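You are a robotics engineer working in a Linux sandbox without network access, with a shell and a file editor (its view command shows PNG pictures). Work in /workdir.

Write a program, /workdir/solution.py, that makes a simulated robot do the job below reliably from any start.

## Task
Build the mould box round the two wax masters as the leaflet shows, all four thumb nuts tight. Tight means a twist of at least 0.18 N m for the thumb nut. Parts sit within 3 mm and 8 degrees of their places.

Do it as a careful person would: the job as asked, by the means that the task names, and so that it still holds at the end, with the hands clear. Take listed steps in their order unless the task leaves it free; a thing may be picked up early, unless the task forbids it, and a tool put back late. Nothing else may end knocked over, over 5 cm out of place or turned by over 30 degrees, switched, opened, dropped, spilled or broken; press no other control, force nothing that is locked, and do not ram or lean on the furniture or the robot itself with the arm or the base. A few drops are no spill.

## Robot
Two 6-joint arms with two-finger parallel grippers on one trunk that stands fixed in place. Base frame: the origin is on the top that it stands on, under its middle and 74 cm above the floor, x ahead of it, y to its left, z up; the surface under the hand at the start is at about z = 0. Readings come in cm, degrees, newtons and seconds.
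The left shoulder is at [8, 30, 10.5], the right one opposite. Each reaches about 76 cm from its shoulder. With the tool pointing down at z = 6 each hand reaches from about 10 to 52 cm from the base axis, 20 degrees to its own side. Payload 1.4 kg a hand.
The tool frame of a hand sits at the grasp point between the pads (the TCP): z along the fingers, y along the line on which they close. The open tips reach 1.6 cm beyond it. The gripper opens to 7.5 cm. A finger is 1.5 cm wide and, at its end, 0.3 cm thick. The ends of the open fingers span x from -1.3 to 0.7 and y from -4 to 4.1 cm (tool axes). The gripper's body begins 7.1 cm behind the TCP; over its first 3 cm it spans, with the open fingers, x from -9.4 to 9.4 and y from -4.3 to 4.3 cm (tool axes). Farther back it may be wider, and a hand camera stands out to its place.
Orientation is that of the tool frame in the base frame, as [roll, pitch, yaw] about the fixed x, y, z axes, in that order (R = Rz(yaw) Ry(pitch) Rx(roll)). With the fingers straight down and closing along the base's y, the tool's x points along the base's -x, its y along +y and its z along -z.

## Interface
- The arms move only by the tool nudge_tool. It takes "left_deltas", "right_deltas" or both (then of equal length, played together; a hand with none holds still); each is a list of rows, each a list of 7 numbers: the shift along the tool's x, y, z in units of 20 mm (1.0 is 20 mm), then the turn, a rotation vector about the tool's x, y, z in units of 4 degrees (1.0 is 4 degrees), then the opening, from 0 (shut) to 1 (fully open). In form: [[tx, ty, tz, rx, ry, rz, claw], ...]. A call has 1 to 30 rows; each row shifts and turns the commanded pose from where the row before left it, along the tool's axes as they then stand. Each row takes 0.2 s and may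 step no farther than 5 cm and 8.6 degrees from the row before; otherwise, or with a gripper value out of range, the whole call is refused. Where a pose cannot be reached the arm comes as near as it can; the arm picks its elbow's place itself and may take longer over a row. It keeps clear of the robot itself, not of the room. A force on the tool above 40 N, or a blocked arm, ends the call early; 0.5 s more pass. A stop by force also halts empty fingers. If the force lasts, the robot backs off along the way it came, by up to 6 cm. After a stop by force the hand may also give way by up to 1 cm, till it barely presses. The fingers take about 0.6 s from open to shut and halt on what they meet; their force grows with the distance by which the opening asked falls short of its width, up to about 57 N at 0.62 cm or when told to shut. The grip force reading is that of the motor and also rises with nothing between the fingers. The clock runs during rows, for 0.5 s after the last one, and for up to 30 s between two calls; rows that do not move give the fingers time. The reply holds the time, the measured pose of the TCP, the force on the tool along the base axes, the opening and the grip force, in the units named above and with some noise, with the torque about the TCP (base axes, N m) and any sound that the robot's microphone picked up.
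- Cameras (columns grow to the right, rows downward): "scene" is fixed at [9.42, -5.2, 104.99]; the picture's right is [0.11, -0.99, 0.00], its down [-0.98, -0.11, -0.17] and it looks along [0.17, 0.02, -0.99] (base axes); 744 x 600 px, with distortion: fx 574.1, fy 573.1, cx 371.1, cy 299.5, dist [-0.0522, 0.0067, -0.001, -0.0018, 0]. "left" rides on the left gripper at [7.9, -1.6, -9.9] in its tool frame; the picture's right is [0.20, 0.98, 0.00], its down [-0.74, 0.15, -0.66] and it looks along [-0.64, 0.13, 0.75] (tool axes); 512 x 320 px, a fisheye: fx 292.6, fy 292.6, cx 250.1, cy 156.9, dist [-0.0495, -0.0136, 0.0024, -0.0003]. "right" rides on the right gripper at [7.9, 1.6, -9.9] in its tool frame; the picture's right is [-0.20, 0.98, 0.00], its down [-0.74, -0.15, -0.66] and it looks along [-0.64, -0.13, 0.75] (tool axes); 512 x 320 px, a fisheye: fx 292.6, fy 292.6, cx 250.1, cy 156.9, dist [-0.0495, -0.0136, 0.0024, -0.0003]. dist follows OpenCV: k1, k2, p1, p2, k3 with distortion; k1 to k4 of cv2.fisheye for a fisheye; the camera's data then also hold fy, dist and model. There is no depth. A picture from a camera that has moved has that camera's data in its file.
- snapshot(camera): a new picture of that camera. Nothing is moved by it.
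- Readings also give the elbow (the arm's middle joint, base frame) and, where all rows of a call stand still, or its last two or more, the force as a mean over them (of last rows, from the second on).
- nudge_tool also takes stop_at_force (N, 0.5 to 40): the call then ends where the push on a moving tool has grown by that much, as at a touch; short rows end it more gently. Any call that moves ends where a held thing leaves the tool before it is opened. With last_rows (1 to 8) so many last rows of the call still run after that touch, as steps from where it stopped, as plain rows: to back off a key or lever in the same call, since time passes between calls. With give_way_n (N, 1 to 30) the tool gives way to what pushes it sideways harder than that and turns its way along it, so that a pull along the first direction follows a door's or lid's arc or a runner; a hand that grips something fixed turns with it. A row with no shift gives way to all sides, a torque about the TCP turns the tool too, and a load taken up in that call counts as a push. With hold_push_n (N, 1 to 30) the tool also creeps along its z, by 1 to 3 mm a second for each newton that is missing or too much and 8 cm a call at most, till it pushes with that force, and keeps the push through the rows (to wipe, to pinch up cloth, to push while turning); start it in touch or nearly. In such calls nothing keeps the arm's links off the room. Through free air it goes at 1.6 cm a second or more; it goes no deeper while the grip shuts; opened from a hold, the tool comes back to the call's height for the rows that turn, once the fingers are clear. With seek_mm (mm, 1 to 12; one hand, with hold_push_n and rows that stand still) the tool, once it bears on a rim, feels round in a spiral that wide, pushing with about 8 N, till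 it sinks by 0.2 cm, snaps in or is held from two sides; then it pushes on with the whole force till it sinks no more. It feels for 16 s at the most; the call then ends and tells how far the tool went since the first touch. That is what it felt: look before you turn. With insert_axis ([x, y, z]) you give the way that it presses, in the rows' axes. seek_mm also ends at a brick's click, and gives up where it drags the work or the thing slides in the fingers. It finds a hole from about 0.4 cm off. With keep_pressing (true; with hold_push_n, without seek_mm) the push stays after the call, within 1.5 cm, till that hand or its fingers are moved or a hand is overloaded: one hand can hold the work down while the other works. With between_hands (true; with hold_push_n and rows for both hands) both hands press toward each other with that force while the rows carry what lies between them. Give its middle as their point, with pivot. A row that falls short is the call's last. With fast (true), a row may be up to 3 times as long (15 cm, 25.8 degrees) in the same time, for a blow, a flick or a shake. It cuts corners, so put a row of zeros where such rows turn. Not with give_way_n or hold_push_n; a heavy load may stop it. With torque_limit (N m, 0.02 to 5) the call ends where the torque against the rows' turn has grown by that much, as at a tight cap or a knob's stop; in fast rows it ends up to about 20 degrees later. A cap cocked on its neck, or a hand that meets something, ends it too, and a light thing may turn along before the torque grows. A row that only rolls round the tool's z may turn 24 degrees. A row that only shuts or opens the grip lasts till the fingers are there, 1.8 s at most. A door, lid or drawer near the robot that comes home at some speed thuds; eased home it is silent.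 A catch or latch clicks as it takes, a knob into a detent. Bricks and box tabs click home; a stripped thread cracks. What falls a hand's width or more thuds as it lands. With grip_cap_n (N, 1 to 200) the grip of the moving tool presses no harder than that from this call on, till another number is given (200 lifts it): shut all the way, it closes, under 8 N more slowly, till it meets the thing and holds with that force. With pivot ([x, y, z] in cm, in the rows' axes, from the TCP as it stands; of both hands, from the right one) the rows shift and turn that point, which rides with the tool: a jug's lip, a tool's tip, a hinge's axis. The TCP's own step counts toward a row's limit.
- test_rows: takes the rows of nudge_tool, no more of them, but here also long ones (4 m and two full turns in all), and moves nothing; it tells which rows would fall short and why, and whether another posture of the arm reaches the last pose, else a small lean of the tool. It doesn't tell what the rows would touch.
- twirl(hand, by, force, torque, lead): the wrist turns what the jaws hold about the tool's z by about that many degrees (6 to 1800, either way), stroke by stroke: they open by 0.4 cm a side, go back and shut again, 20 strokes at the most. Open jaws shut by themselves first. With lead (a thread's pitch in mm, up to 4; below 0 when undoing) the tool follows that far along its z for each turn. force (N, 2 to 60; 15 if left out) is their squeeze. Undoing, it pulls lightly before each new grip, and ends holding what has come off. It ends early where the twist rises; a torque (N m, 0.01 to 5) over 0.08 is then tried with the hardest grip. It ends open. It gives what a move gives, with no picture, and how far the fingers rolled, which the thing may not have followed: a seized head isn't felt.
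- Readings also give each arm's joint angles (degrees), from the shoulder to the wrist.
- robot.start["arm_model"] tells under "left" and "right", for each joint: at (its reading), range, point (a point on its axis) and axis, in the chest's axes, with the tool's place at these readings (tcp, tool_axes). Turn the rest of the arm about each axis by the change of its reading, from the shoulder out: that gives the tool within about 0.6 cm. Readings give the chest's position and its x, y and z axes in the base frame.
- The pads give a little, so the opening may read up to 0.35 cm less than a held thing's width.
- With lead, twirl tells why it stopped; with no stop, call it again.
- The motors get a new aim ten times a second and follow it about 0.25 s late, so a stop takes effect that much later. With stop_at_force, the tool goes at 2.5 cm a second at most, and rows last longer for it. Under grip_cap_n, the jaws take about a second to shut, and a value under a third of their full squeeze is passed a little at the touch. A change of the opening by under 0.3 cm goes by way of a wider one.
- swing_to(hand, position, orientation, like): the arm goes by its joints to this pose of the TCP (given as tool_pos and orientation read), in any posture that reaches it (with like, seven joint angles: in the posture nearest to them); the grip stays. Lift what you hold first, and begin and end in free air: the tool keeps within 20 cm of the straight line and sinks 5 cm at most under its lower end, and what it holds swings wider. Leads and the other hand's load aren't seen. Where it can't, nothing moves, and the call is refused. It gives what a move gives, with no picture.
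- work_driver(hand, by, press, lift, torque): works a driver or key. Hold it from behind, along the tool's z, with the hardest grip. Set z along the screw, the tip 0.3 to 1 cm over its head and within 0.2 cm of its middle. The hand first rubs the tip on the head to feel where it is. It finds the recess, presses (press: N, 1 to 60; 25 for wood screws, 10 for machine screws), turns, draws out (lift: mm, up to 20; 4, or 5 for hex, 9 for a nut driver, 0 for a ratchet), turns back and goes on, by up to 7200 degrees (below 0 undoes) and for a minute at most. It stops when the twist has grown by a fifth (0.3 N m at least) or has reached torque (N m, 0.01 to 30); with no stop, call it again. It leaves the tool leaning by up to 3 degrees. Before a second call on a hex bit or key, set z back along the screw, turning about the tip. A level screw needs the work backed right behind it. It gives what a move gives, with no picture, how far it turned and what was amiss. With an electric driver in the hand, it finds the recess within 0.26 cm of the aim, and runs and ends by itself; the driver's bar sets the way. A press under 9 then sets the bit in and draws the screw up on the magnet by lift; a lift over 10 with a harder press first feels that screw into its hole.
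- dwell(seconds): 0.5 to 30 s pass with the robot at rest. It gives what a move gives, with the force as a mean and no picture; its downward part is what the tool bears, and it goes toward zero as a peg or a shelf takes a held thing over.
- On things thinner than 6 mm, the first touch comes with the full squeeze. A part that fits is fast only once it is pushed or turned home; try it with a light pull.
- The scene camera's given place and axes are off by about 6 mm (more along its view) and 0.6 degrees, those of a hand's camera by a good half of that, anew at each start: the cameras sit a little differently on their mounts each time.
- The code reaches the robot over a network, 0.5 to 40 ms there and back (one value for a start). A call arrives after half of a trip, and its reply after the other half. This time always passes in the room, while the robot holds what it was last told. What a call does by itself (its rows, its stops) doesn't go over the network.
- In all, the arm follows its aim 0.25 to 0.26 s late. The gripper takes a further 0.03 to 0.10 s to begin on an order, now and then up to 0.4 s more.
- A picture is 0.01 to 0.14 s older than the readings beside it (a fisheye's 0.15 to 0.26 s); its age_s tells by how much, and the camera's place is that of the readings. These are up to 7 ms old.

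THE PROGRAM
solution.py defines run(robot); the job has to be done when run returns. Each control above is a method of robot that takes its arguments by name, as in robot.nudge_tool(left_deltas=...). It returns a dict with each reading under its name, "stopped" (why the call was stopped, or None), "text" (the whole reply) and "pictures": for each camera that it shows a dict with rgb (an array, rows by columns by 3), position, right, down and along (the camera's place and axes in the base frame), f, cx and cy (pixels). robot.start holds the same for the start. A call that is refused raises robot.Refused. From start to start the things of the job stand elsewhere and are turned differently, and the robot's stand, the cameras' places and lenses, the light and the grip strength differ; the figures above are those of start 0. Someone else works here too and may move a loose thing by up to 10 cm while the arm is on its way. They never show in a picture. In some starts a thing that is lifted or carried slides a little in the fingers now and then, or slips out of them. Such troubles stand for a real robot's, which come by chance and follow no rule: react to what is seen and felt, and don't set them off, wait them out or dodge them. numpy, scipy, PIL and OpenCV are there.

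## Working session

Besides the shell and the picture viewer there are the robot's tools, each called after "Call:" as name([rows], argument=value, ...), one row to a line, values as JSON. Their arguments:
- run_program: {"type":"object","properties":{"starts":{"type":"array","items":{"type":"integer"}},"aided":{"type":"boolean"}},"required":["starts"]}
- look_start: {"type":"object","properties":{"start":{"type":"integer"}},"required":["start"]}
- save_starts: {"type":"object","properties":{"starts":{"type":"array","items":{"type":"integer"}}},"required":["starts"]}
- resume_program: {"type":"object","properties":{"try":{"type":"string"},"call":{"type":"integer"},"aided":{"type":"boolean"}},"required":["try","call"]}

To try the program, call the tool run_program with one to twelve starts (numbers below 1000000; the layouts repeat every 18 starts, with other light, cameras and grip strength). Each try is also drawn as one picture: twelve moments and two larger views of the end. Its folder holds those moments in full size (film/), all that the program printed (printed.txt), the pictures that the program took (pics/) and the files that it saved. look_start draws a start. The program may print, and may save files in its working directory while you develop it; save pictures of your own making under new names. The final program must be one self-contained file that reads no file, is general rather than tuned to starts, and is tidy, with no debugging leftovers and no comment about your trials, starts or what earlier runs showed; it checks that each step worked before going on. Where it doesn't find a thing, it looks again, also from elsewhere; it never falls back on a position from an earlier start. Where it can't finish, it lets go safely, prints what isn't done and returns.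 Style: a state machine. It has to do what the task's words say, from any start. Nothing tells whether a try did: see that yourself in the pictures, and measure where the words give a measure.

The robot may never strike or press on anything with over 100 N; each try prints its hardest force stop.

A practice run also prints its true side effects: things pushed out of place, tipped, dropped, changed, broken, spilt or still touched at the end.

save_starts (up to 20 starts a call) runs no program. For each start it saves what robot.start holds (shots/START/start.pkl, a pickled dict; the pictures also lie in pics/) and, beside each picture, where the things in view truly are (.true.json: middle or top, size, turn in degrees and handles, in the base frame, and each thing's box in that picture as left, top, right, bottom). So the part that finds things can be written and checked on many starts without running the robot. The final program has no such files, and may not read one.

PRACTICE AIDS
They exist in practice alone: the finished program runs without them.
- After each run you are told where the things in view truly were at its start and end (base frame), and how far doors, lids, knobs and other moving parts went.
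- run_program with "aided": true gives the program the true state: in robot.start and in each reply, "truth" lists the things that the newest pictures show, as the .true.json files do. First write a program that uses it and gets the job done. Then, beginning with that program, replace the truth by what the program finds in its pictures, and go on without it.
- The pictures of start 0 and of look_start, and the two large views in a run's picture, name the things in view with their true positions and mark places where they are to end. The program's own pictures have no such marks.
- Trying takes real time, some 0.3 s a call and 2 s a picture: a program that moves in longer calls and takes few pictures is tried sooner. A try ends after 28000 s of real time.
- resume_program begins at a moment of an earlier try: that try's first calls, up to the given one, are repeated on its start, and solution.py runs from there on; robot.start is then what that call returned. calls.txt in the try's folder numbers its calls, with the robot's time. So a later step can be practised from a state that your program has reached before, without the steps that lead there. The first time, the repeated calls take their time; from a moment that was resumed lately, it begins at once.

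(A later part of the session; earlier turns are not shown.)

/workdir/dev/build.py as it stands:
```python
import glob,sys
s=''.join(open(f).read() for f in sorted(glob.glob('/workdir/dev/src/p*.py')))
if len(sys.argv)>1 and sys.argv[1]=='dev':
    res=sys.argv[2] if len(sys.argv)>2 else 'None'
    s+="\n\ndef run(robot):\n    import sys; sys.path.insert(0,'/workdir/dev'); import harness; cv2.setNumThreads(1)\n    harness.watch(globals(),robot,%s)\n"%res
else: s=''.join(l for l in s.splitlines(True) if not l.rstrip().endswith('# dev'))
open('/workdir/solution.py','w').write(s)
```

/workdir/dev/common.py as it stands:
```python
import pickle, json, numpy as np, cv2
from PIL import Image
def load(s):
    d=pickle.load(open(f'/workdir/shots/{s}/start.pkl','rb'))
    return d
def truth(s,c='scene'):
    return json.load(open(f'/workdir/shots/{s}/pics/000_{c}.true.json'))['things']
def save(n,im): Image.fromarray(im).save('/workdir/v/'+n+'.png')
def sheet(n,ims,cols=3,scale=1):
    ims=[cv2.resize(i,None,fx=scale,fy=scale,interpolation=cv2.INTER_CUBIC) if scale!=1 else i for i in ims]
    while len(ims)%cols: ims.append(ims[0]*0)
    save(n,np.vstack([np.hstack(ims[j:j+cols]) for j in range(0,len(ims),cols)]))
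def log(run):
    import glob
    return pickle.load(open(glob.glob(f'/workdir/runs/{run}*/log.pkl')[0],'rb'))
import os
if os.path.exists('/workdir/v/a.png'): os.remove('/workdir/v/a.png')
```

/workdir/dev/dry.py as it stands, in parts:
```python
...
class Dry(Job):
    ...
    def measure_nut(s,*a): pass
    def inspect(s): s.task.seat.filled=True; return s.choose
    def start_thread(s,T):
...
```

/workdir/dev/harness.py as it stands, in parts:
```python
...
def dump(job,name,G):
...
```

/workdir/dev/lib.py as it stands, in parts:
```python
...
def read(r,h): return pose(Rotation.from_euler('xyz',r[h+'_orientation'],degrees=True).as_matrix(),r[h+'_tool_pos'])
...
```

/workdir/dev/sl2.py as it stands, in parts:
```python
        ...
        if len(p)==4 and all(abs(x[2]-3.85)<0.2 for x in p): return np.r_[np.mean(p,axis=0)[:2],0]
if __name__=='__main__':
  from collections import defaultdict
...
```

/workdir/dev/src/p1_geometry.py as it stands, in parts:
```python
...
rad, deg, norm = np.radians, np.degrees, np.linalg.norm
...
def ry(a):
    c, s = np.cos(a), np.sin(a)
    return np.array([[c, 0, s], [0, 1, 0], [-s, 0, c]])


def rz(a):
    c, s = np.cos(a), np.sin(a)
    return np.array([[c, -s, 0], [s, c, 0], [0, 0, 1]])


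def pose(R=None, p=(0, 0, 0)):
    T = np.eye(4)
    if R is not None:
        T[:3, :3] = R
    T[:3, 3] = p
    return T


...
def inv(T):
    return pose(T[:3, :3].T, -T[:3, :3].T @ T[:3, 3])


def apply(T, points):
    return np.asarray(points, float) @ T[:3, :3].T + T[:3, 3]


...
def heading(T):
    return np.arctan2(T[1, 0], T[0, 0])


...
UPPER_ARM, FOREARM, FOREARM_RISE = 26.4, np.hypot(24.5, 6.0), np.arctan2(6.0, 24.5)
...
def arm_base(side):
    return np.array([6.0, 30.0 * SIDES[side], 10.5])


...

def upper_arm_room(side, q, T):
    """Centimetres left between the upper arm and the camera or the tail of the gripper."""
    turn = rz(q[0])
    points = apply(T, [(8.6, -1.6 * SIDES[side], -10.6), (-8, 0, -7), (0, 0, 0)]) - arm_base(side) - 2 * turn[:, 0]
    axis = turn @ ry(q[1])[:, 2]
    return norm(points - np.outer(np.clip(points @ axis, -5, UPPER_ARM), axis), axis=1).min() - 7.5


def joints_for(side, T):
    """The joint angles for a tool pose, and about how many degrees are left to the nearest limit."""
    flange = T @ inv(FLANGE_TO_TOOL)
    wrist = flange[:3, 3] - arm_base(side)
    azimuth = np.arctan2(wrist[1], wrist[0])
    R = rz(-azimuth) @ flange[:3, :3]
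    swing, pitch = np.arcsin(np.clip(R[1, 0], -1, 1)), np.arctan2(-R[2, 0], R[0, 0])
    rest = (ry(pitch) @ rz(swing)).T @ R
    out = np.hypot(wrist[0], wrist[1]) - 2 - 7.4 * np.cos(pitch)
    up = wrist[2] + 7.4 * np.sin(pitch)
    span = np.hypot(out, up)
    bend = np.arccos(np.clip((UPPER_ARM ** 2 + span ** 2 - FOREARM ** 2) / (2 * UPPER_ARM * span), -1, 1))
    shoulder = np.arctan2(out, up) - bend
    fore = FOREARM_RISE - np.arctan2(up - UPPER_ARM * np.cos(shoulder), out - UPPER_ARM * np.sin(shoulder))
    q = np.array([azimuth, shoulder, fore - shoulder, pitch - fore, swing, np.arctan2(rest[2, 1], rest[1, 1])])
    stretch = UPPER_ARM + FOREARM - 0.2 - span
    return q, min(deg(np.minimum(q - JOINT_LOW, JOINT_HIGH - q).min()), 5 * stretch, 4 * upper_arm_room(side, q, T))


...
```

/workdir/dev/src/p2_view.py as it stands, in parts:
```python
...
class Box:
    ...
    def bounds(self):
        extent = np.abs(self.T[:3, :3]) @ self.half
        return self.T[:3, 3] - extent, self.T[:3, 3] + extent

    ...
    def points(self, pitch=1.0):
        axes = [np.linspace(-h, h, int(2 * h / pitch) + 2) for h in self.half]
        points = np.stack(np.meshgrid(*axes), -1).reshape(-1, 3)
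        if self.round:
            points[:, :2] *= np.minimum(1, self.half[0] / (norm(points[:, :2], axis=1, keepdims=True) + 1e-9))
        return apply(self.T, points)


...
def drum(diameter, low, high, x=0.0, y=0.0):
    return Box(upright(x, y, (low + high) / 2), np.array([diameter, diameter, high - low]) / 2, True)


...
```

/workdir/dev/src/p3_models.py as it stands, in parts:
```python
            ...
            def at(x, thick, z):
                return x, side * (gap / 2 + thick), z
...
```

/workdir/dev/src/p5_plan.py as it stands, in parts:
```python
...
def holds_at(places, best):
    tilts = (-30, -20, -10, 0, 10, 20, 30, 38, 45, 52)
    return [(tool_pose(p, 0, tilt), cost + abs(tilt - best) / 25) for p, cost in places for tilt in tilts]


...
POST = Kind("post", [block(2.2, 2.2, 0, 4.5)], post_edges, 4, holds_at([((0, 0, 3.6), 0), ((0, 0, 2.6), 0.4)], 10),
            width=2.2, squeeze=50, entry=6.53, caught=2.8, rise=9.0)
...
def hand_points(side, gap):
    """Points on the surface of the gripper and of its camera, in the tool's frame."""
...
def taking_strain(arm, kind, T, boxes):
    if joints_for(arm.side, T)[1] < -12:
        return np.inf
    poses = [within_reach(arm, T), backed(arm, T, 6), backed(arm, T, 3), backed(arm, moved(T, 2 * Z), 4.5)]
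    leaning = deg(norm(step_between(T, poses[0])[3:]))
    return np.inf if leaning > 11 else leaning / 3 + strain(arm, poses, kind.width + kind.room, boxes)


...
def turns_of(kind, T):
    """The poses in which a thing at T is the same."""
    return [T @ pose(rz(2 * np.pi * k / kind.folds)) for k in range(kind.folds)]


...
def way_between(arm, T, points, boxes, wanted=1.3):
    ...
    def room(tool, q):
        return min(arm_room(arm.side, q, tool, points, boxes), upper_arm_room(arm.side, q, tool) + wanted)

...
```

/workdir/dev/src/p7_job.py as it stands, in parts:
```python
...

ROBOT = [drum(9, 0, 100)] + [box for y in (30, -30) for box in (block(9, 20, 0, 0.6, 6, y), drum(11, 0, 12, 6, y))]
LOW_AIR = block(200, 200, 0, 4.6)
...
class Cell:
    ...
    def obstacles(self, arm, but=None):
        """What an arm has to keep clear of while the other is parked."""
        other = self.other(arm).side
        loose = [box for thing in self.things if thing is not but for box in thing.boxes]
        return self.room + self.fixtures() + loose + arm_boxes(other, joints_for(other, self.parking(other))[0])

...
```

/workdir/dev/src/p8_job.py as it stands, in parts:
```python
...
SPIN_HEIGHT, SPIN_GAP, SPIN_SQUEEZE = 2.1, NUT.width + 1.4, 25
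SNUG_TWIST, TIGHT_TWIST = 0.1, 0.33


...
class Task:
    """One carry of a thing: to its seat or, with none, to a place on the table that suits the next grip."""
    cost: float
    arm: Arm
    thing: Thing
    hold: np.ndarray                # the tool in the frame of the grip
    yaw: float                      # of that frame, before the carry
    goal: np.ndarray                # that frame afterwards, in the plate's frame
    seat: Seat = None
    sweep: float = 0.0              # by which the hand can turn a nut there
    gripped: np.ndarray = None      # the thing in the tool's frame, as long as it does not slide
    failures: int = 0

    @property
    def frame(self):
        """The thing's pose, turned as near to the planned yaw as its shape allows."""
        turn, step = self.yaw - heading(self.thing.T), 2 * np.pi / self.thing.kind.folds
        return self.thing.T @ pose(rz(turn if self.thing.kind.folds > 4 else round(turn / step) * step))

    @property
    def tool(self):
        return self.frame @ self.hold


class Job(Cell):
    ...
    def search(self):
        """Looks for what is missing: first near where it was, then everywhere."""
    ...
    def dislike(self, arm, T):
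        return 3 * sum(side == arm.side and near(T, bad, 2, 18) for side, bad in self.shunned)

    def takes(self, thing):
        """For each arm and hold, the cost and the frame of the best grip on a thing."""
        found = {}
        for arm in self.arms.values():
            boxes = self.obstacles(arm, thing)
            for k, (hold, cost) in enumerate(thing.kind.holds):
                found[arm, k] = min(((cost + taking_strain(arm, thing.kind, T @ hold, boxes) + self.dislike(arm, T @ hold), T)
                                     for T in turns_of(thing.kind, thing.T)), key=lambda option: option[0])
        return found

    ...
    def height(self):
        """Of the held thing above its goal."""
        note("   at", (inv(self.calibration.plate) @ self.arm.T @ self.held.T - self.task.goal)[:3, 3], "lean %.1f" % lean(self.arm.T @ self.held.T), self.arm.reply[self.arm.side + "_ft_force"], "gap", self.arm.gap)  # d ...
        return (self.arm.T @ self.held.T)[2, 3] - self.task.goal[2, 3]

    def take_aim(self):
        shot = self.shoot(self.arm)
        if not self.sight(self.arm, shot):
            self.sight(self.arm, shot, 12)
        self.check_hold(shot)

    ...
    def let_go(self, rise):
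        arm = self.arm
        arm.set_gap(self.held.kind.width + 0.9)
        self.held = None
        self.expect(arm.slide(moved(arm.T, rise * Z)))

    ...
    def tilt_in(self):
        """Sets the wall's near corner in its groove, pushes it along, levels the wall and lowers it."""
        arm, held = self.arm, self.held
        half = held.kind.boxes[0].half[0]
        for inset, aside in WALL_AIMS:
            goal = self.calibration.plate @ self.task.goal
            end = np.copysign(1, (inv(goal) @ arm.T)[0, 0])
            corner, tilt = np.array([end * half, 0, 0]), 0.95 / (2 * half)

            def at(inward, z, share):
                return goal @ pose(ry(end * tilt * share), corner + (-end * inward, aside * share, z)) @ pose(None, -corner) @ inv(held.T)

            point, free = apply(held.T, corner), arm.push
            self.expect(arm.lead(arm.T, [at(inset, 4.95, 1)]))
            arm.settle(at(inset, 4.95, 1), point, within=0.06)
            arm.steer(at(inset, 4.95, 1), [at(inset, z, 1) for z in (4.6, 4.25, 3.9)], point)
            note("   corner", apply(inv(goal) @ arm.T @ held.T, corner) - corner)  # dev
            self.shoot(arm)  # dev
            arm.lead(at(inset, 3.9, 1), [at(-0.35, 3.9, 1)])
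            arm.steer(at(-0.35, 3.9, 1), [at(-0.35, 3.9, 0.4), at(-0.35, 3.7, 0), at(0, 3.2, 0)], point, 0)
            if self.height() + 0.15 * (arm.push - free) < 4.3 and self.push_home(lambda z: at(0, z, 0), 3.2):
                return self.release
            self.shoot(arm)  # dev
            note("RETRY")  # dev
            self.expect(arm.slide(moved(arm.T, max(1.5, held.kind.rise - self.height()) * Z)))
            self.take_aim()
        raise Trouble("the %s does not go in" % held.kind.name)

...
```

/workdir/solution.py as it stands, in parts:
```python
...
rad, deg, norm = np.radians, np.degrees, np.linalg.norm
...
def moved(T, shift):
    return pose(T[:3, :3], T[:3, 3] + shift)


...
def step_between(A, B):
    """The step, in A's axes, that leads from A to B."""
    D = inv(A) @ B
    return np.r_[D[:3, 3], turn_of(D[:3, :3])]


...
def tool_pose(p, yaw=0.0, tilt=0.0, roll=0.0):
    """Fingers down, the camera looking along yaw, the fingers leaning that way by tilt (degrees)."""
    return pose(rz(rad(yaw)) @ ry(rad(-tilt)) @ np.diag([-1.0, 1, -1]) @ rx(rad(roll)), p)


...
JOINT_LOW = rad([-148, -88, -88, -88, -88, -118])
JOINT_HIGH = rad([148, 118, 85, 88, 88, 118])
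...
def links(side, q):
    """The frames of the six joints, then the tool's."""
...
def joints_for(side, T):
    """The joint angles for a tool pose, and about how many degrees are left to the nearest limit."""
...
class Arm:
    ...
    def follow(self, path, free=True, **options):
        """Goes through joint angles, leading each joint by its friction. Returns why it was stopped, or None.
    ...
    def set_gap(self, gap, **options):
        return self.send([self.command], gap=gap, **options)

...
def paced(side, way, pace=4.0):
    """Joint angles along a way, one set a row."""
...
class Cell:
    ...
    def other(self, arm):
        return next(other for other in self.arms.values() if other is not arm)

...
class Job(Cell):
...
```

```bash
cd /workdir/dev; python3 build.py; cat >> ../solution.py <<'E'


def run(robot):
    import pickle
    job = Job(robot); out = []
    for arm in job.arms.values():
        job.park(arm)
    def probe(arm, T, tag):
        q, _ = joints_for(arm.side, T)
        if deg(np.minimum(q - JOINT_LOW, JOINT_HIGH - q).min()) < 1: return
        far = joints_for(arm.side, moved(T, (10, 0, 6)))[0]
        qs = [arm.q + (far - arm.q) * s for s in (0.25, 0.5, 0.75, 1)] + [far + (q - far) * s for s in (0.5, 1)]
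        cur, rows = arm.command, []
        for k in qs:
            B = links(arm.side, k)[-1]; s = step_between(cur, B); cur = B
            rows.append([*(s[:3] / 2).tolist(), *(deg(s[3:]) / 4).tolist(), 3.8 / 7.5])
        try: text = robot.test_rows(**{arm.side + "_deltas": rows})["text"]
        except robot.Refused as e: text = "REFUSED " + str(e)
        out.append((arm.side, tag, T, q, job.other(arm).q, text))
        pickle.dump(out, open("probe.pkl", "wb"))
    L, R = job.arms["left"], job.arms["right"]
    L.set_gap(3.8); R.set_gap(3.8)
    for tag in product((-70, -40, -10, 20, 50, 80, 110), (-48, -38, -20, 0), (-20, 0, 20)):
        probe(L, tool_pose((14.2, 31.5, 3.8), *tag), tag)
    for x in (16, 18, 20):
        for tag in product((-70, 20, 110), (-38, -20, 0), (0,)):
            probe(L, tool_pose((x, 31.5, 3.8), *tag), tag)
    for park in (rad([0, -25, 0, 60, 0, 0]), rad([0, -55, -20, 60, 0, 0]), rad([80, -45, -30, 0, 0, 0])):
        L.follow(paced("left", np.linspace(L.q, park, 30)))
        for x, tag in product((14.2, 16), product((80, 110), (48,), (-22, -11, 0, 11, 22))):
            probe(R, tool_pose((x, 31.5, 3.8), *tag), tag)
    print(len(out), out[0][-1][:600])
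E
python3 - <<'E'
import sys; sys.path.insert(0,'/workdir/dev')
from lib import *
for park in (rad([0, -25, 0, 60, 0, 0]), rad([0, -55, -20, 60, 0, 0]), rad([80, -45, -30, 0, 0, 0])):
    print([f[:3,3].round(0).tolist() for f in links('left',park)[2:]])
E
```

```text
[[-3.0, 30.0, 34.0], [17.0, 30.0, 50.0], [23.0, 30.0, 46.0], [23.0, 30.0, 46.0], [34.0, 30.0, 33.0]]
[[-14.0, 30.0, 26.0], [-13.0, 30.0, 51.0], [-6.0, 30.0, 53.0], [-6.0, 30.0, 53.0], [11.0, 30.0, 53.0]]
[[3.0, 14.0, 29.0], [3.0, 14.0, 54.0], [4.0, 16.0, 62.0], [4.0, 16.0, 62.0], [5.0, 24.0, 76.0]]
```

Call:
run_program(starts=[12], aided=true)

```text
start 12: the program ran to its end; ended at 18 s after 178 calls; force stops 0; side effects: none; picture: runs/025_start12/film.png
truly, at the start (base frame, cm): red master rose middle [16.2, 17.9, 1.3], turned 61.0 degrees; yellow master daisy middle [32.7, 13.6, 1.1], turned 98.0 degrees; grooved post middle [29.6, 22.3, 2.3], turned -133.0 degrees; grooved post middle [42.2, 23.2, 2.3], turned -57.0 degrees; grooved post middle [14.2, 31.5, 2.3], turned 20.0 degrees; grooved post middle [42.4, 29.6, 2.3], turned -134.0 degrees; long amber wall middle [38.7, -18.4, 3.0], turned -63.0 degrees; long amber wall middle [35.0, -20.2, 3.0], turned -63.0 degrees; short amber wall middle [31.2, -22.1, 3.0], turned -63.0 degrees; short amber wall middle [27.5, -24.0, 3.0], turned -63.0 degrees; blue top frame middle [44.5, 7.0, 1.6], turned -88.0 degrees; thumb nut middle [21.6, 32.8, 0.8], turned 127.0 degrees; thumb nut middle [25.0, 16.1, 0.8], turned -25.0 degrees; thumb nut middle [35.6, 31.7, 0.8], turned -111.0 degrees; thumb nut middle [30.4, 37.3, 0.8], turned -155.0 degrees; wall rest middle [33.1, -21.2, 0.9], turned -63.0 degrees
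truly, at the end (base frame, cm): red master rose middle [16.2, 17.9, 1.3], turned 61.0 degrees; yellow master daisy middle [32.7, 13.6, 1.1], turned 98.0 degrees; grooved post middle [29.6, 22.3, 2.3], turned -133.0 degrees; grooved post middle [42.2, 23.2, 2.3], turned -57.0 degrees; grooved post middle [14.2, 31.5, 2.3], turned 20.0 degrees; grooved post middle [42.4, 29.6, 2.3], turned -134.0 degrees; long amber wall middle [38.7, -18.4, 3.0], turned -63.0 degrees; long amber wall middle [35.0, -20.2, 3.0], turned -63.0 degrees; short amber wall middle [31.2, -22.1, 3.0], turned -63.0 degrees; short amber wall middle [27.5, -24.0, 3.0], turned -63.0 degrees; blue top frame middle [44.5, 7.0, 1.6], turned -88.0 degrees; thumb nut middle [21.6, 32.8, 0.8], turned 127.0 degrees; thumb nut middle [25.0, 16.1, 0.8], turned -25.0 degrees; thumb nut middle [35.6, 31.7, 0.8], turned -111.0 degrees; thumb nut middle [30.4, 37.3, 0.8], turned -155.0 degrees; wall rest middle [33.1, -21.2, 0.9], turned -63.0 degrees
171 left hand would fall short: row 6 (row 6: the arm would meet the robot's body; short by 4.1 cm and 1.0 degrees; no clear posture reaches the last pose from here; it does with the tool turned by [-7.0, 19.0, 22.0] degrees about the base axes)
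```

```bash
cd /workdir/dev; cat > g3.py <<'E'
from lib import *
import pickle,re
np.set_printoptions(precision=0,suppress=True,linewidth=200)
O=pickle.load(open('/workdir/runs/025_start12/probe.pkl','rb'))
def bad(t):
    m=re.search(r'row 6: ([^;]*); short by ([\d.]+) cm',t)
    return (m.group(1)[-14:],float(m.group(2))) if m else None
if __name__=='__main__':
    from collections import Counter
    print(Counter(re.sub(r'[-\d.]+','#',o[-1])[:110] for o in O).most_common(8))
    print('L ok:',[(round(o[2][0,3],1),)+o[1] for o in O if o[0]=='left' and not bad(o[-1])])
    print('L near:',[(round(o[2][0,3],1),)+o[1]+(bad(o[-1])[1],) for o in O if o[0]=='left' and bad(o[-1]) and bad(o[-1])[1]<1.6])
    for k in range(0,60,10): print([(o[2][0,3].item(),o[1][0],o[1][2],bad(o[-1]) and bad(o[-1])[1]) for o in [o for o in O if o[0]=='right'][k:k+10]])
E
python3 g3.py | sed 's/np.float64//g'
```

```text
[("left hand would fall short: row # (row #: the arm would meet the robot's body; short by # cm and # degrees; no", 49), ('right hand would fall short: row # (row #: the arm would meet the other arm; short by # cm and # degrees; no c', 43), ('every row is in reach', 33), ('left hand would fall short: row #, #, # (row #: joint # at its end (# is at the shoulder); short by # cm and #', 12), ('left hand would fall short: row #, #, #, # (row #: joint # at its end (# is at the shoulder); short by # cm an', 11), ("left hand would fall short: row #, # (row #: the arm would meet the robot's body; short by # cm and # degrees;", 6), ('right hand would fall short: row #, #, # (row #: the arm would meet the other arm; short by # cm and # degrees', 5), ('left hand would fall short: row #, # (row #: joint # at its end (# is at the shoulder); short by # cm and # de', 4)]
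L ok: [((14.2), -70, -48, 20), ((14.2), -70, -38, 20), ((14.2), -70, -20, 20), ((14.2), -40, -48, -20), ((14.2), -40, -48, 0), ((14.2), -40, -48, 20), ((14.2), -40, -38, 0), ((14.2), -40, -38, 20), ((14.2), -40, -20, 20), ((14.2), -40, 0, -20), ((14.2), -10, -48, -20), ((14.2), -10, -48, 0), ((14.2), -10, -48, 20), ((14.2), -10, -38, -20), ((14.2), -10, -38, 0), ((14.2), -10, -38, 20), ((14.2), -10, 0, -20), ((14.2), -10, 0, 0), ((14.2), 20, -48, -20), ((14.2), 20, -48, 0), ((14.2), 20, -48, 20), ((14.2), 20, -38, -20), ((14.2), 20, -38, 0), ((14.2), 20, -38, 20), ((14.2), 20, -20, -20), ((14.2), 20, 0, -20), ((14.2), 20, 0, 20), ((14.2), 50, -48, -20), ((14.2), 50, -48, 0), ((14.2), 50, -48, 20), ((14.2), 50, -38, -20), ((14.2), 50, -38, 0), ((14.2), 50, -20, -20), ((14.2), 50, -20, 0), ((14.2), 50, 0, -20), ((14.2), 80, -48, -20), ((14.2), 80, -48, 0), ((14.2), 80, -38, -20), ((14.2), 80, -38, 0), ((14.2), 80, -20, -20), ((14.2), 110, -20, 20), ((14.2), 110, 0, 20), ((16.0), -70, -38, 0), ((16.0), 20, -38, 0), ((16.0), 20, -20, 0), ((18.0), -70, -38, 0), ((18.0), -70, -20, 0), ((18.0), -70, 0, 0), ((18.0), 20, -38, 0), ((18.0), 20, -20, 0), ((18.0), 110, -38, 0), ((18.0), 110, -20, 0), ((18.0), 110, 0, 0), ((20.0), -70, -38, 0), ((20.0), -70, -20, 0), ((20.0), -70, 0, 0), ((20.0), 20, -38, 0), ((20.0), 20, -20, 0), ((20.0), 20, 0, 0), ((20.0), 110, -38, 0), ((20.0), 110, -20, 0), ((20.0), 110, 0, 0)]
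L near: [((14.2), -70, -48, 0, 0.9), ((14.2), -70, -38, 0, 1.1), ((14.2), -70, 0, 20, 1.0), ((14.2), -40, 0, 20, 0.8), ((14.2), 50, -38, 20, 0.5), ((14.2), 50, 0, 0, 1.5), ((14.2), 80, -38, 20, 1.5), ((14.2), 80, 0, -20, 1.1), ((14.2), 110, -48, -20, 0.9), ((14.2), 110, -38, -20, 0.9), ((14.2), 110, -20, -20, 0.8), ((14.2), 110, 0, -20, 1.0), ((16.0), -70, -20, 0, 0.4), ((16.0), -70, 0, 0, 1.5), ((16.0), 110, -38, 0, 1.5), ((16.0), 110, -20, 0, 1.5), ((18.0), 20, 0, 0, 1.0)]
[(14.2, 80, -22, 1.3), (14.2, 80, -11, 3.2), (14.2, 80, 0, None), (14.2, 80, 11, None), (14.2, 80, 22, None), (14.2, 110, -22, 1.5), (14.2, 110, -11, 2.0), (14.2, 110, 0, 2.6), (14.2, 110, 11, 3.7), (14.2, 110, 22, None)]
[(16.0, 80, -22, None), (16.0, 80, -11, 0.8), (16.0, 80, 0, None), (16.0, 80, 11, None), (16.0, 80, 22, None), (16.0, 110, -22, None), (16.0, 110, -11, None), (16.0, 110, 0, 0.8), (16.0, 110, 11, 2.0), (16.0, 110, 22, 3.3)]
[(14.2, 80, -22, 1.5), (14.2, 80, -11, 3.5), (14.2, 80, 0, 4.8), (14.2, 80, 11, 6.0), (14.2, 80, 22, None), (14.2, 110, -22, 1.8), (14.2, 110, -11, 2.3), (14.2, 110, 0, 2.9), (14.2, 110, 11, 4.0), (14.2, 110, 22, 5.3)]
[(16.0, 80, -22, None), (16.0, 80, -11, 1.2), (16.0, 80, 0, 2.6), (16.0, 80, 11, 3.9), (16.0, 80, 22, 4.9), (16.0, 110, -22, None), (16.0, 110, -11, 0.3), (16.0, 110, 0, 1.0), (16.0, 110, 11, 2.4), (16.0, 110, 22, 3.5)]
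[(14.2, 80, -22, 1.3), (14.2, 80, -11, 3.1), (14.2, 80, 0, 4.3), (14.2, 80, 11, 5.4), (14.2, 80, 22, None), (14.2, 110, -22, 1.6), (14.2, 110, -11, 1.4), (14.2, 110, 0, 2.2), (14.2, 110, 11, 3.4), (14.2, 110, 22, 4.7)]
[(16.0, 80, -22, None), (16.0, 80, -11, 0.6), (16.0, 80, 0, 2.2), (16.0, 80, 11, 3.3), (16.0, 80, 22, 4.3), (16.0, 110, -22, None), (16.0, 110, -11, None), (16.0, 110, 0, 0.3), (16.0, 110, 11, 1.7), (16.0, 110, 22, 3.0)]
```

```bash
cd /workdir/dev; cat > g3.py <<'E'
from lib import *
import pickle,re
np.set_printoptions(precision=0,suppress=True,linewidth=200)
O=pickle.load(open('/workdir/runs/025_start12/probe.pkl','rb'))
def rows(t):
    m=re.search(r'short: row ([\d, ]+) \(',t); return [int(x) for x in m.group(1).split(',')] if m else []
def bad(t):
    if 6 not in rows(t): return 0
    return float(re.search(r'short by ([\d.]+) cm',t).group(1)) if rows(t)==[6] else 9
if __name__=='__main__':
    for o in O:
        if o[0]=='left' and bad(o[-1])<1.2: print(round(o[2][0,3],1),o[1],rows(o[-1]),bad(o[-1]),'mine %.1f'%upper_arm_room('left',o[3],o[2]),end=' | ')
    print()
    print([(o[2][0,3].item(),o[1][0],o[1][2],bad(o[-1])) for o in O if o[0]=='right' and bad(o[-1])<1.4][:12])
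E
python3 g3.py | sed 's/np.float64//g'
```

```text
14.2 (-70, -48, 0) [6] 0.9 mine -2.4 | 14.2 (-70, -48, 20) [3, 4, 5] 0 mine -0.3 | 14.2 (-70, -38, 0) [6] 1.1 mine -1.8 | 14.2 (-70, -38, 20) [3, 4] 0 mine 0.2 | 14.2 (-70, -20, 20) [] 0 mine -1.0 | 14.2 (-70, 0, 20) [6] 1.0 mine -2.2 | 14.2 (-40, -48, 20) [2, 3, 4, 5] 0 mine -1.1 | 14.2 (-40, -38, 20) [3, 4, 5] 0 mine -0.9 | 14.2 (-40, -20, 20) [4] 0 mine -1.0 | 14.2 (-40, 0, 20) [6] 0.8 mine -2.3 | 14.2 (-10, -48, 0) [2, 3, 4, 5] 0 mine -2.5 | 14.2 (-10, -48, 20) [2, 3, 4, 5] 0 mine -2.0 | 14.2 (-10, -38, 20) [3, 4, 5] 0 mine -2.4 | 14.2 (20, -48, -20) [2, 3, 4, 5] 0 mine -0.8 | 14.2 (20, -48, 0) [2, 3, 4, 5] 0 mine -1.6 | 14.2 (20, -48, 20) [2, 3, 4, 5] 0 mine -2.4 | 14.2 (20, -38, -20) [3, 4, 5] 0 mine -1.0 | 14.2 (20, -38, 0) [3, 4, 5] 0 mine -2.3 | 14.2 (20, -20, -20) [] 0 mine -1.4 | 14.2 (20, 0, -20) [] 0 mine -2.2 | 14.2 (50, -48, -20) [2, 3, 4, 5] 0 mine 1.0 | 14.2 (50, -48, 0) [3, 4, 5] 0 mine -0.5 | 14.2 (50, -48, 20) [4] 0 mine -2.4 | 14.2 (50, -38, -20) [3, 4, 5] 0 mine 0.4 | 14.2 (50, -38, 0) [4] 0 mine -0.6 | 14.2 (50, -38, 20) [6] 0.5 mine -3.0 | 14.2 (50, -20, -20) [4] 0 mine -1.0 | 14.2 (50, -20, 0) [] 0 mine -1.5 | 14.2 (50, 0, -20) [] 0 mine -2.3 | 14.2 (80, -48, -20) [3, 4, 5] 0 mine 0.9 | 14.2 (80, -48, 0) [] 0 mine 0.5 | 14.2 (80, -38, -20) [3, 4] 0 mine 0.2 | 14.2 (80, -38, 0) [] 0 mine -0.1 | 14.2 (80, -20, -20) [] 0 mine -1.0 | 14.2 (80, 0, -20) [6] 1.1 mine -2.2 | 14.2 (110, -48, -20) [6] 0.9 mine 0.7 | 14.2 (110, -38, -20) [6] 0.9 mine 0.2 | 14.2 (110, -20, -20) [6] 0.8 mine -0.8 | 14.2 (110, 0, -20) [6] 1.0 mine -2.0 | 16.0 (-70, -38, 0) [] 0 mine -0.5 | 16.0 (-70, -20, 0) [6] 0.4 mine 0.5 | 16.0 (20, -38, 0) [3, 4, 5] 0 mine -1.0 | 16.0 (20, -20, 0) [] 0 mine -2.3 | 18.0 (-70, -38, 0) []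 0 mine 1.1 | 18.0 (-70, -20, 0) [] 0 mine 2.4 | 18.0 (-70, 0, 0) [] 0 mine 0.8 | 18.0 (20, -38, 0) [3, 4, 5] 0 mine 0.4 | 18.0 (20, -20, 0) [] 0 mine -0.8 | 18.0 (20, 0, 0) [6] 1.0 mine -2.6 | 18.0 (110, -38, 0) [] 0 mine 3.6 | 18.0 (110, -20, 0) [] 0 mine 2.4 | 18.0 (110, 0, 0) [] 0 mine 0.7 | 20.0 (-70, -38, 0) [] 0 mine 2.6 | 20.0 (-70, -20, 0) [] 0 mine 3.9 | 20.0 (-70, 0, 0) [] 0 mine 3.0 | 20.0 (20, -38, 0) [2, 3, 4, 5] 0 mine 1.6 | 20.0 (20, -20, 0) [] 0 mine 0.7 | 20.0 (20, 0, 0) [] 0 mine -1.2 | 20.0 (110, -38, 0) [] 0 mine 5.4 | 20.0 (110, -20, 0) [] 0 mine 4.1 | 20.0 (110, 0, 0) [] 0 mine 2.7 | 
[(14.2, 80, -22, 1.3), (16.0, 80, -22, 0), (16.0, 80, -11, 0.8), (16.0, 110, -22, 0), (16.0, 110, -11, 0), (16.0, 110, 0, 0.8), (16.0, 80, -22, 0), (16.0, 80, -11, 1.2), (16.0, 110, -22, 0), (16.0, 110, -11, 0.3), (16.0, 110, 0, 1.0), (14.2, 80, -22, 1.3)]
```

```bash
cd /workdir/dev; cat > g4.py <<'E'
from g3 import *
def pts(o): return apply(inv(pose(rz(o[3][0]),arm_base('left')))@o[2],hand_points('left',3.8))
L=[o for o in O if o[0]=='left' and bad(o[-1])<9]
def cyl(P,axis,lo,hi,r):
    a=P@axis; d=norm(P-np.outer(a,axis),axis=1)-r; e=np.maximum(lo-a,a-hi)
    return (np.hypot(np.maximum(d,0),np.maximum(e,0))+np.minimum(np.maximum(d,e),0))
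rows_=[]
for o in L:
    P=pts(o); cam=np.arange(len(P))>=len(P)-4-len(Box(np.eye(4),np.full(3,1.6)).points(1.6))
    S=P-(2,0,0); ax=ry(o[3][1])[:,2]
    rows_.append((bad(o[-1]),cyl(P,Z,-10.5,-2,3.4).min(),cyl(S,Y,-3.8,3.8,3.4)[~cam].min(),cyl(S,ax,0,26,3)[~cam].min(),min(cyl(S,ax,0,26,3)[cam].min(),cyl(S,Y,-3.8,3.8,3.4)[cam].min()),o[1],o[2][0,3]))
rows_.sort(key=lambda r:min(r[1:4]))
for r in rows_:
    if (r[0]==0 and min(r[1:5])<1.2) or (r[0]>0 and min(r[1:4])>-0.6): print('%.1f | ped %.1f hous %.1f upper %.1f cam %.1f'%r[:5],r[5],r[6])
E
python3 g4.py
```

```text
2.0 | ped 2.1 hous -0.3 upper 1.6 cam 5.3 (110, 0, 0) 16.0
1.5 | ped 2.0 hous -0.3 upper 1.1 cam 4.6 (110, -38, 0) 16.0
3.5 | ped 0.9 hous -0.3 upper 0.8 cam 3.5 (110, -48, 0) 14.2
0.8 | ped 2.3 hous -0.2 upper 1.2 cam 6.2 (110, -20, -20) 14.2
3.9 | ped 0.3 hous -0.2 upper 1.4 cam -2.2 (-70, -38, -20) 14.2
2.8 | ped 1.8 hous -0.2 upper 0.7 cam -0.2 (-40, 0, 0) 14.2
1.0 | ped 2.3 hous -0.2 upper 1.4 cam 6.6 (110, 0, -20) 14.2
1.5 | ped 2.2 hous 0.0 upper 1.1 cam 3.7 (-70, 0, 0) 16.0
1.8 | ped 2.0 hous 0.1 upper 1.1 cam 3.3 (80, -20, 0) 14.2
1.0 | ped 2.3 hous 0.2 upper 1.3 cam 4.7 (-70, 0, 20) 14.2
1.5 | ped 2.6 hous 0.3 upper 1.4 cam 1.2 (50, 0, 0) 14.2
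3.3 | ped 2.4 hous 0.4 upper 2.1 cam -1.9 (50, 0, 20) 14.2
1.1 | ped 2.3 hous 0.4 upper 1.3 cam 5.6 (80, 0, -20) 14.2
0.9 | ped 2.3 hous 0.6 upper 1.6 cam 6.0 (110, -38, -20) 14.2
1.1 | ped 2.1 hous 0.6 upper 1.9 cam 1.0 (-70, -38, 0) 14.2
0.8 | ped 2.7 hous 0.7 upper 1.6 cam 1.6 (-40, 0, 20) 14.2
0.0 | ped 3.8 hous 0.7 upper 2.8 cam 6.4 (110, -20, 0) 18.0
0.0 | ped 3.1 hous 0.7 upper 1.9 cam 2.6 (50, 0, -20) 14.2
4.6 | ped 3.9 hous 0.8 upper 2.8 cam -0.7 (-10, 0, 20) 14.2
0.4 | ped 2.9 hous 0.8 upper 1.9 cam 2.5 (-70, -20, 0) 16.0
4.1 | ped 0.8 hous 0.8 upper 1.9 cam -2.4 (-70, -48, -20) 14.2
1.5 | ped 1.5 hous 1.1 upper 2.0 cam 0.4 (80, -38, 20) 14.2
0.0 | ped 3.8 hous 1.1 upper 2.8 cam 6.2 (110, -38, 0) 18.0
0.0 | ped 2.2 hous 1.1 upper 1.7 cam 3.7 (-70, -20, 20) 14.2
0.0 | ped 3.9 hous 1.1 upper 3.3 cam -0.5 (20, 0, -20) 14.2
0.9 | ped 2.4 hous 1.3 upper 2.0 cam 5.7 (110, -48, -20) 14.2
5.9 | ped 2.4 hous 1.4 upper 2.6 cam -2.7 (-40, -20, -20) 14.2
0.9 | ped 2.3 hous 1.5 upper 2.4 cam 0.2 (-70, -48, 0) 14.2
2.6 | ped 2.6 hous 1.6 upper 2.8 cam -0.2 (-40, -20, 0) 14.2
1.9 | ped 1.7 hous 1.7 upper 2.6 cam 0.2 (80, -48, 20) 14.2
4.2 | ped 4.3 hous 2.0 upper 3.2 cam -1.6 (20, 0, 0) 14.2
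1.7 | ped 3.0 hous 2.4 upper 3.5 cam -1.8 (50, -20, 20) 14.2
0.0 | ped 2.4 hous 4.0 upper 4.8 cam -0.2 (50, -48, 20) 14.2
0.0 | ped 2.4 hous 4.2 upper 4.8 cam 0.8 (-40, -48, 20) 14.2
0.5 | ped 2.6 hous 3.7 upper 4.4 cam -0.7 (50, -38, 20) 14.2
4.2 | ped 2.6 hous 2.8 upper 3.8 cam -2.8 (-40, -38, -20) 14.2
0.0 | ped 2.8 hous 4.8 upper 6.0 cam -0.2 (20, -48, 20) 14.2
0.0 | ped 2.9 hous 5.0 upper 5.7 cam -0.2 (-10, -48, 0) 14.2
1.8 | ped 3.7 hous 3.2 upper 4.7 cam -0.8 (-10, -20, 20) 14.2
0.0 | ped 3.3 hous 5.2 upper 6.0 cam 0.3 (20, -48, 0) 14.2
4.3 | ped 3.3 hous 3.4 upper 4.6 cam -2.7 (-10, -20, -20) 14.2
0.0 | ped 4.1 hous 3.3 upper 5.0 cam 0.8 (20, -20, -20) 14.2
0.0 | ped 3.4 hous 4.8 upper 6.0 cam 0.9 (20, -48, -20) 14.2
3.1 | ped 3.4 hous 3.5 upper 4.6 cam -2.5 (-10, -20, 0) 14.2
0.0 | ped 3.4 hous 5.0 upper 5.9 cam -0.4 (20, -38, 0) 14.2
0.0 | ped 3.5 hous 4.7 upper 5.7 cam 0.0 (-10, -48, 20) 14.2
0.0 | ped 3.5 hous 4.5 upper 5.6 cam -0.6 (-10, -38, 20) 14.2
2.7 | ped 4.3 hous 3.6 upper 4.9 cam -1.1 (20, 0, 0) 16.0
3.7 | ped 3.6 hous 3.6 upper 4.9 cam -2.6 (20, -20, 20) 14.2
0.0 | ped 3.6 hous 4.6 upper 5.9 cam 0.8 (20, -38, -20) 14.2
1.8 | ped 3.8 hous 4.0 upper 4.9 cam -1.6 (20, -20, 0) 14.2
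1.0 | ped 4.3 hous 5.4 upper 6.7 cam -1.1 (20, 0, 0) 18.0
0.0 | ped 4.5 hous 7.3 upper 8.3 cam -0.3 (20, 0, 0) 20.0
0.0 | ped 5.1 hous 6.4 upper 7.1 cam 0.9 (20, -38, 0) 16.0
0.0 | ped 5.5 hous 5.6 upper 6.4 cam -0.4 (20, -20, 0) 16.0
0.0 | ped 7.4 hous 7.4 upper 8.2 cam 1.1 (20, -20, 0) 18.0
```

```bash
cd /workdir/dev; cat > ed.py <<'E'
def sub(f,a,b,n=1):
    import glob
    f=glob.glob('/workdir/dev/src/%s*'%f)[0]
    s=open(f).read(); assert s.count(a)>=1,(f,a); open(f,'w').write(s.replace(a,b) if n==0 else s.replace(a,b,n))
def between(f,a,b,new):
    import glob
    f=glob.glob('/workdir/dev/src/%s*'%f)[0]
    s=open(f).read(); i=s.index(a); k=s.index(b,i+1); open(f,'w').write(s[:i]+new+s[k:])
E
python3 - <<'E'
from ed import *
between('p1','def upper_arm_room','def joints_for','''def rod_distance(points, axis, start, end, radius):
    """The least distance of points from a cylinder round an axis through the origin."""
    along = points @ axis
    side, face = norm(points - np.outer(along, axis), axis=1) - radius, np.maximum(start - along, along - end)
    return (np.hypot(np.maximum(side, 0), np.maximum(face, 0)) + np.minimum(np.maximum(side, face), 0)).min()


def body_room(side, q, T):
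    """Centimetres left between a hand and the pedestal, shoulder and upper arm of its own arm."""
    if norm(T[:2, 3] - arm_base(side)[:2]) > 24:
        return 10.0
    points = apply(inv(pose(rz(q[0]), arm_base(side))) @ T, hand_points(side, 3.8))
    return min(rod_distance(points, Z, -10.5, -2, 4.7), rod_distance(points - 2 * X, Y, -5, 5, 4.6),
               rod_distance(points - 2 * X, ry(q[1])[:, 2], 0, UPPER_ARM, 2.15))


''')
sub('p1','4 * upper_arm_room(side, q, T)','4 * body_room(side, q, T)')
sub('p5','upper_arm_room(arm.side, q, tool)','body_room(arm.side, q, tool)')
sub('p5','tilts = (-30,','tilts = (-45, -38, -30,')
sub('p7','drum(11, 0, 12, 6, y)','drum(8, 0, 12, 6, y)')
sub('p8','''    yaw: float                      # of that frame, before the carry
''','''    yaw: float                      # of that frame, before the carry; the fingers square up a post that stands askew of it
''')
sub('p8','''        return self.frame @ self.hold
''','''        turn = (self.yaw - heading(self.frame) + np.pi) % (2 * np.pi) - np.pi
        return self.frame @ pose(rz(round(turn / ASKEW) * ASKEW if self.thing.kind is POST else 0)) @ self.hold
''')
sub('p8','''            for k, (hold, cost) in enumerate(thing.kind.holds):
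                found[arm, k] = min(((cost + taking_strain(arm, thing.kind, T @ hold, boxes) + self.dislike(arm, T @ hold), T)
                                     for T in turns_of(thing.kind, thing.T)), key=lambda option: option[0])
''','''            frames = [(T @ pose(rz(by * ASKEW)), 2 * abs(by)) for T in turns_of(thing.kind, thing.T) for by in slack]
            for k, (hold, cost) in enumerate(thing.kind.holds):
                found[arm, k] = min(((cost + askew + taking_strain(arm, thing.kind, T @ hold, boxes) + self.dislike(arm, T @ hold), T)
                                     for T, askew in frames), key=lambda option: option[0])
''')
sub('p8','''        found = {}
        for arm in self.arms.values():
            boxes = self.obstacles(arm, thing)
''','''        found, slack = {}, (0, 1, -1) if thing.kind is POST else (0,)
        for arm in self.arms.values():
            boxes = self.obstacles(arm, thing)
''')
sub('p8','SNUG_TWIST, TIGHT_TWIST = 0.1, 0.33','SNUG_TWIST, TIGHT_TWIST = 0.1, 0.33\nASKEW = rad(20)')
sub('p8','''    def take_aim(self):''','''    def to_clear(self):
        """By how much the held thing has to rise to be clear of its seat."""
        lowest = min(box.at(self.arm.T).bounds[0][2] for box in self.held.boxes)
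        return max(1.0, self.task.goal[2, 3] + self.held.kind.rise - lowest)

    def take_aim(self):''')
sub('p8','max(1.5, held.kind.rise - self.height()) * Z','self.to_clear() * Z')
sub('p8','''                arm.set_gap(self.held.kind.width + 0.9)
                self.let_go(max(1.0, self.held.kind.rise - self.height()))
''','''                self.let_go(self.to_clear())
''')
E
sed -i 's/def inspect(s): s.task.seat.filled=True; return s.choose/&\n    def push_home(s,at,st): s.arm.lead(at(st),[at(0)]); return True/' dry.py
(python3 dry.py 12 8 > o1.txt 2>&1 &  python3 dry.py 9 10 > o2.txt 2>&1; wait); cat o1.txt o2.txt
```

```text
The mould box is built and its nuts are tight.
12 rL10/2.4 dL10/2.6 pL10/1.9 pL10/2.0 pL19/2.2 pL30/6.7 lL30/2.5 lR10/2.6 sR10/2.6 sR19/2.7 fL10/2.6 nL0/2.0(239) [L0:239] nL0/2.2(239) [L0:239] nR0/2.9(239) [R0:239] nL10/3.3(149) [R0:239] [R0:114] [L0:114] [L0:114] | 999s 427 calls 82 pics cpu 64
The mould box is built and its nuts are tight.
8 rR10/2.7 dR10/4.9 pR10/1.7 pR10/2.1 pL10/2.2 pL19/2.2 lR10/2.7 sR10/2.6 lR19/2.7 sR19/2.7 fR19/2.3 nL10/2.9(200) [L10:200] nL19/3.8(140) [L19:140] nL38/4.2(140) [R0:239] nR38/4.0(160) [R0:239] [R0:114] [R10:114] [R10:99] | 977s 434 calls 82 pics cpu 63
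The mould box is built and its nuts are tight.
9 rL10/2.3 dR10/3.0 pL10/2.1 pL10/1.9 pL10/2.1 pL19/2.3 lR10/2.4 lR19/2.1 sR10/2.6 sL45/3.7 fL19/2.7 nL10/2.8(180) [R0:239] nL10/3.4(210) [L0:239] nR10/3.7(119) [R10:140] nL10/7.2(59) [L0:239] [L0:114] [L19:114] [L10:114] | 993s 437 calls 82 pics cpu 55
The mould box is built and its nuts are tight.
10 rL10/2.4 dR0/4.4 pR10/1.8 pR10/1.9 pL10/2.2 pL19/2.5 lR10/2.5 lR10/2.2 sR10/2.6 sR10/2.7 fR19/2.4 nL10/3.0(200) [L10:200] nR30/4.0(170) [R0:239] nR38/4.1(160) [R0:239] [R0:114] [R10:114] | 817s 364 calls 75 pics cpu 54
```

```bash
cd /workdir/dev; python3 build.py dev; python3 -c "import ast;ast.parse(open('/workdir/solution.py').read())"
```

```text
(no output)
```

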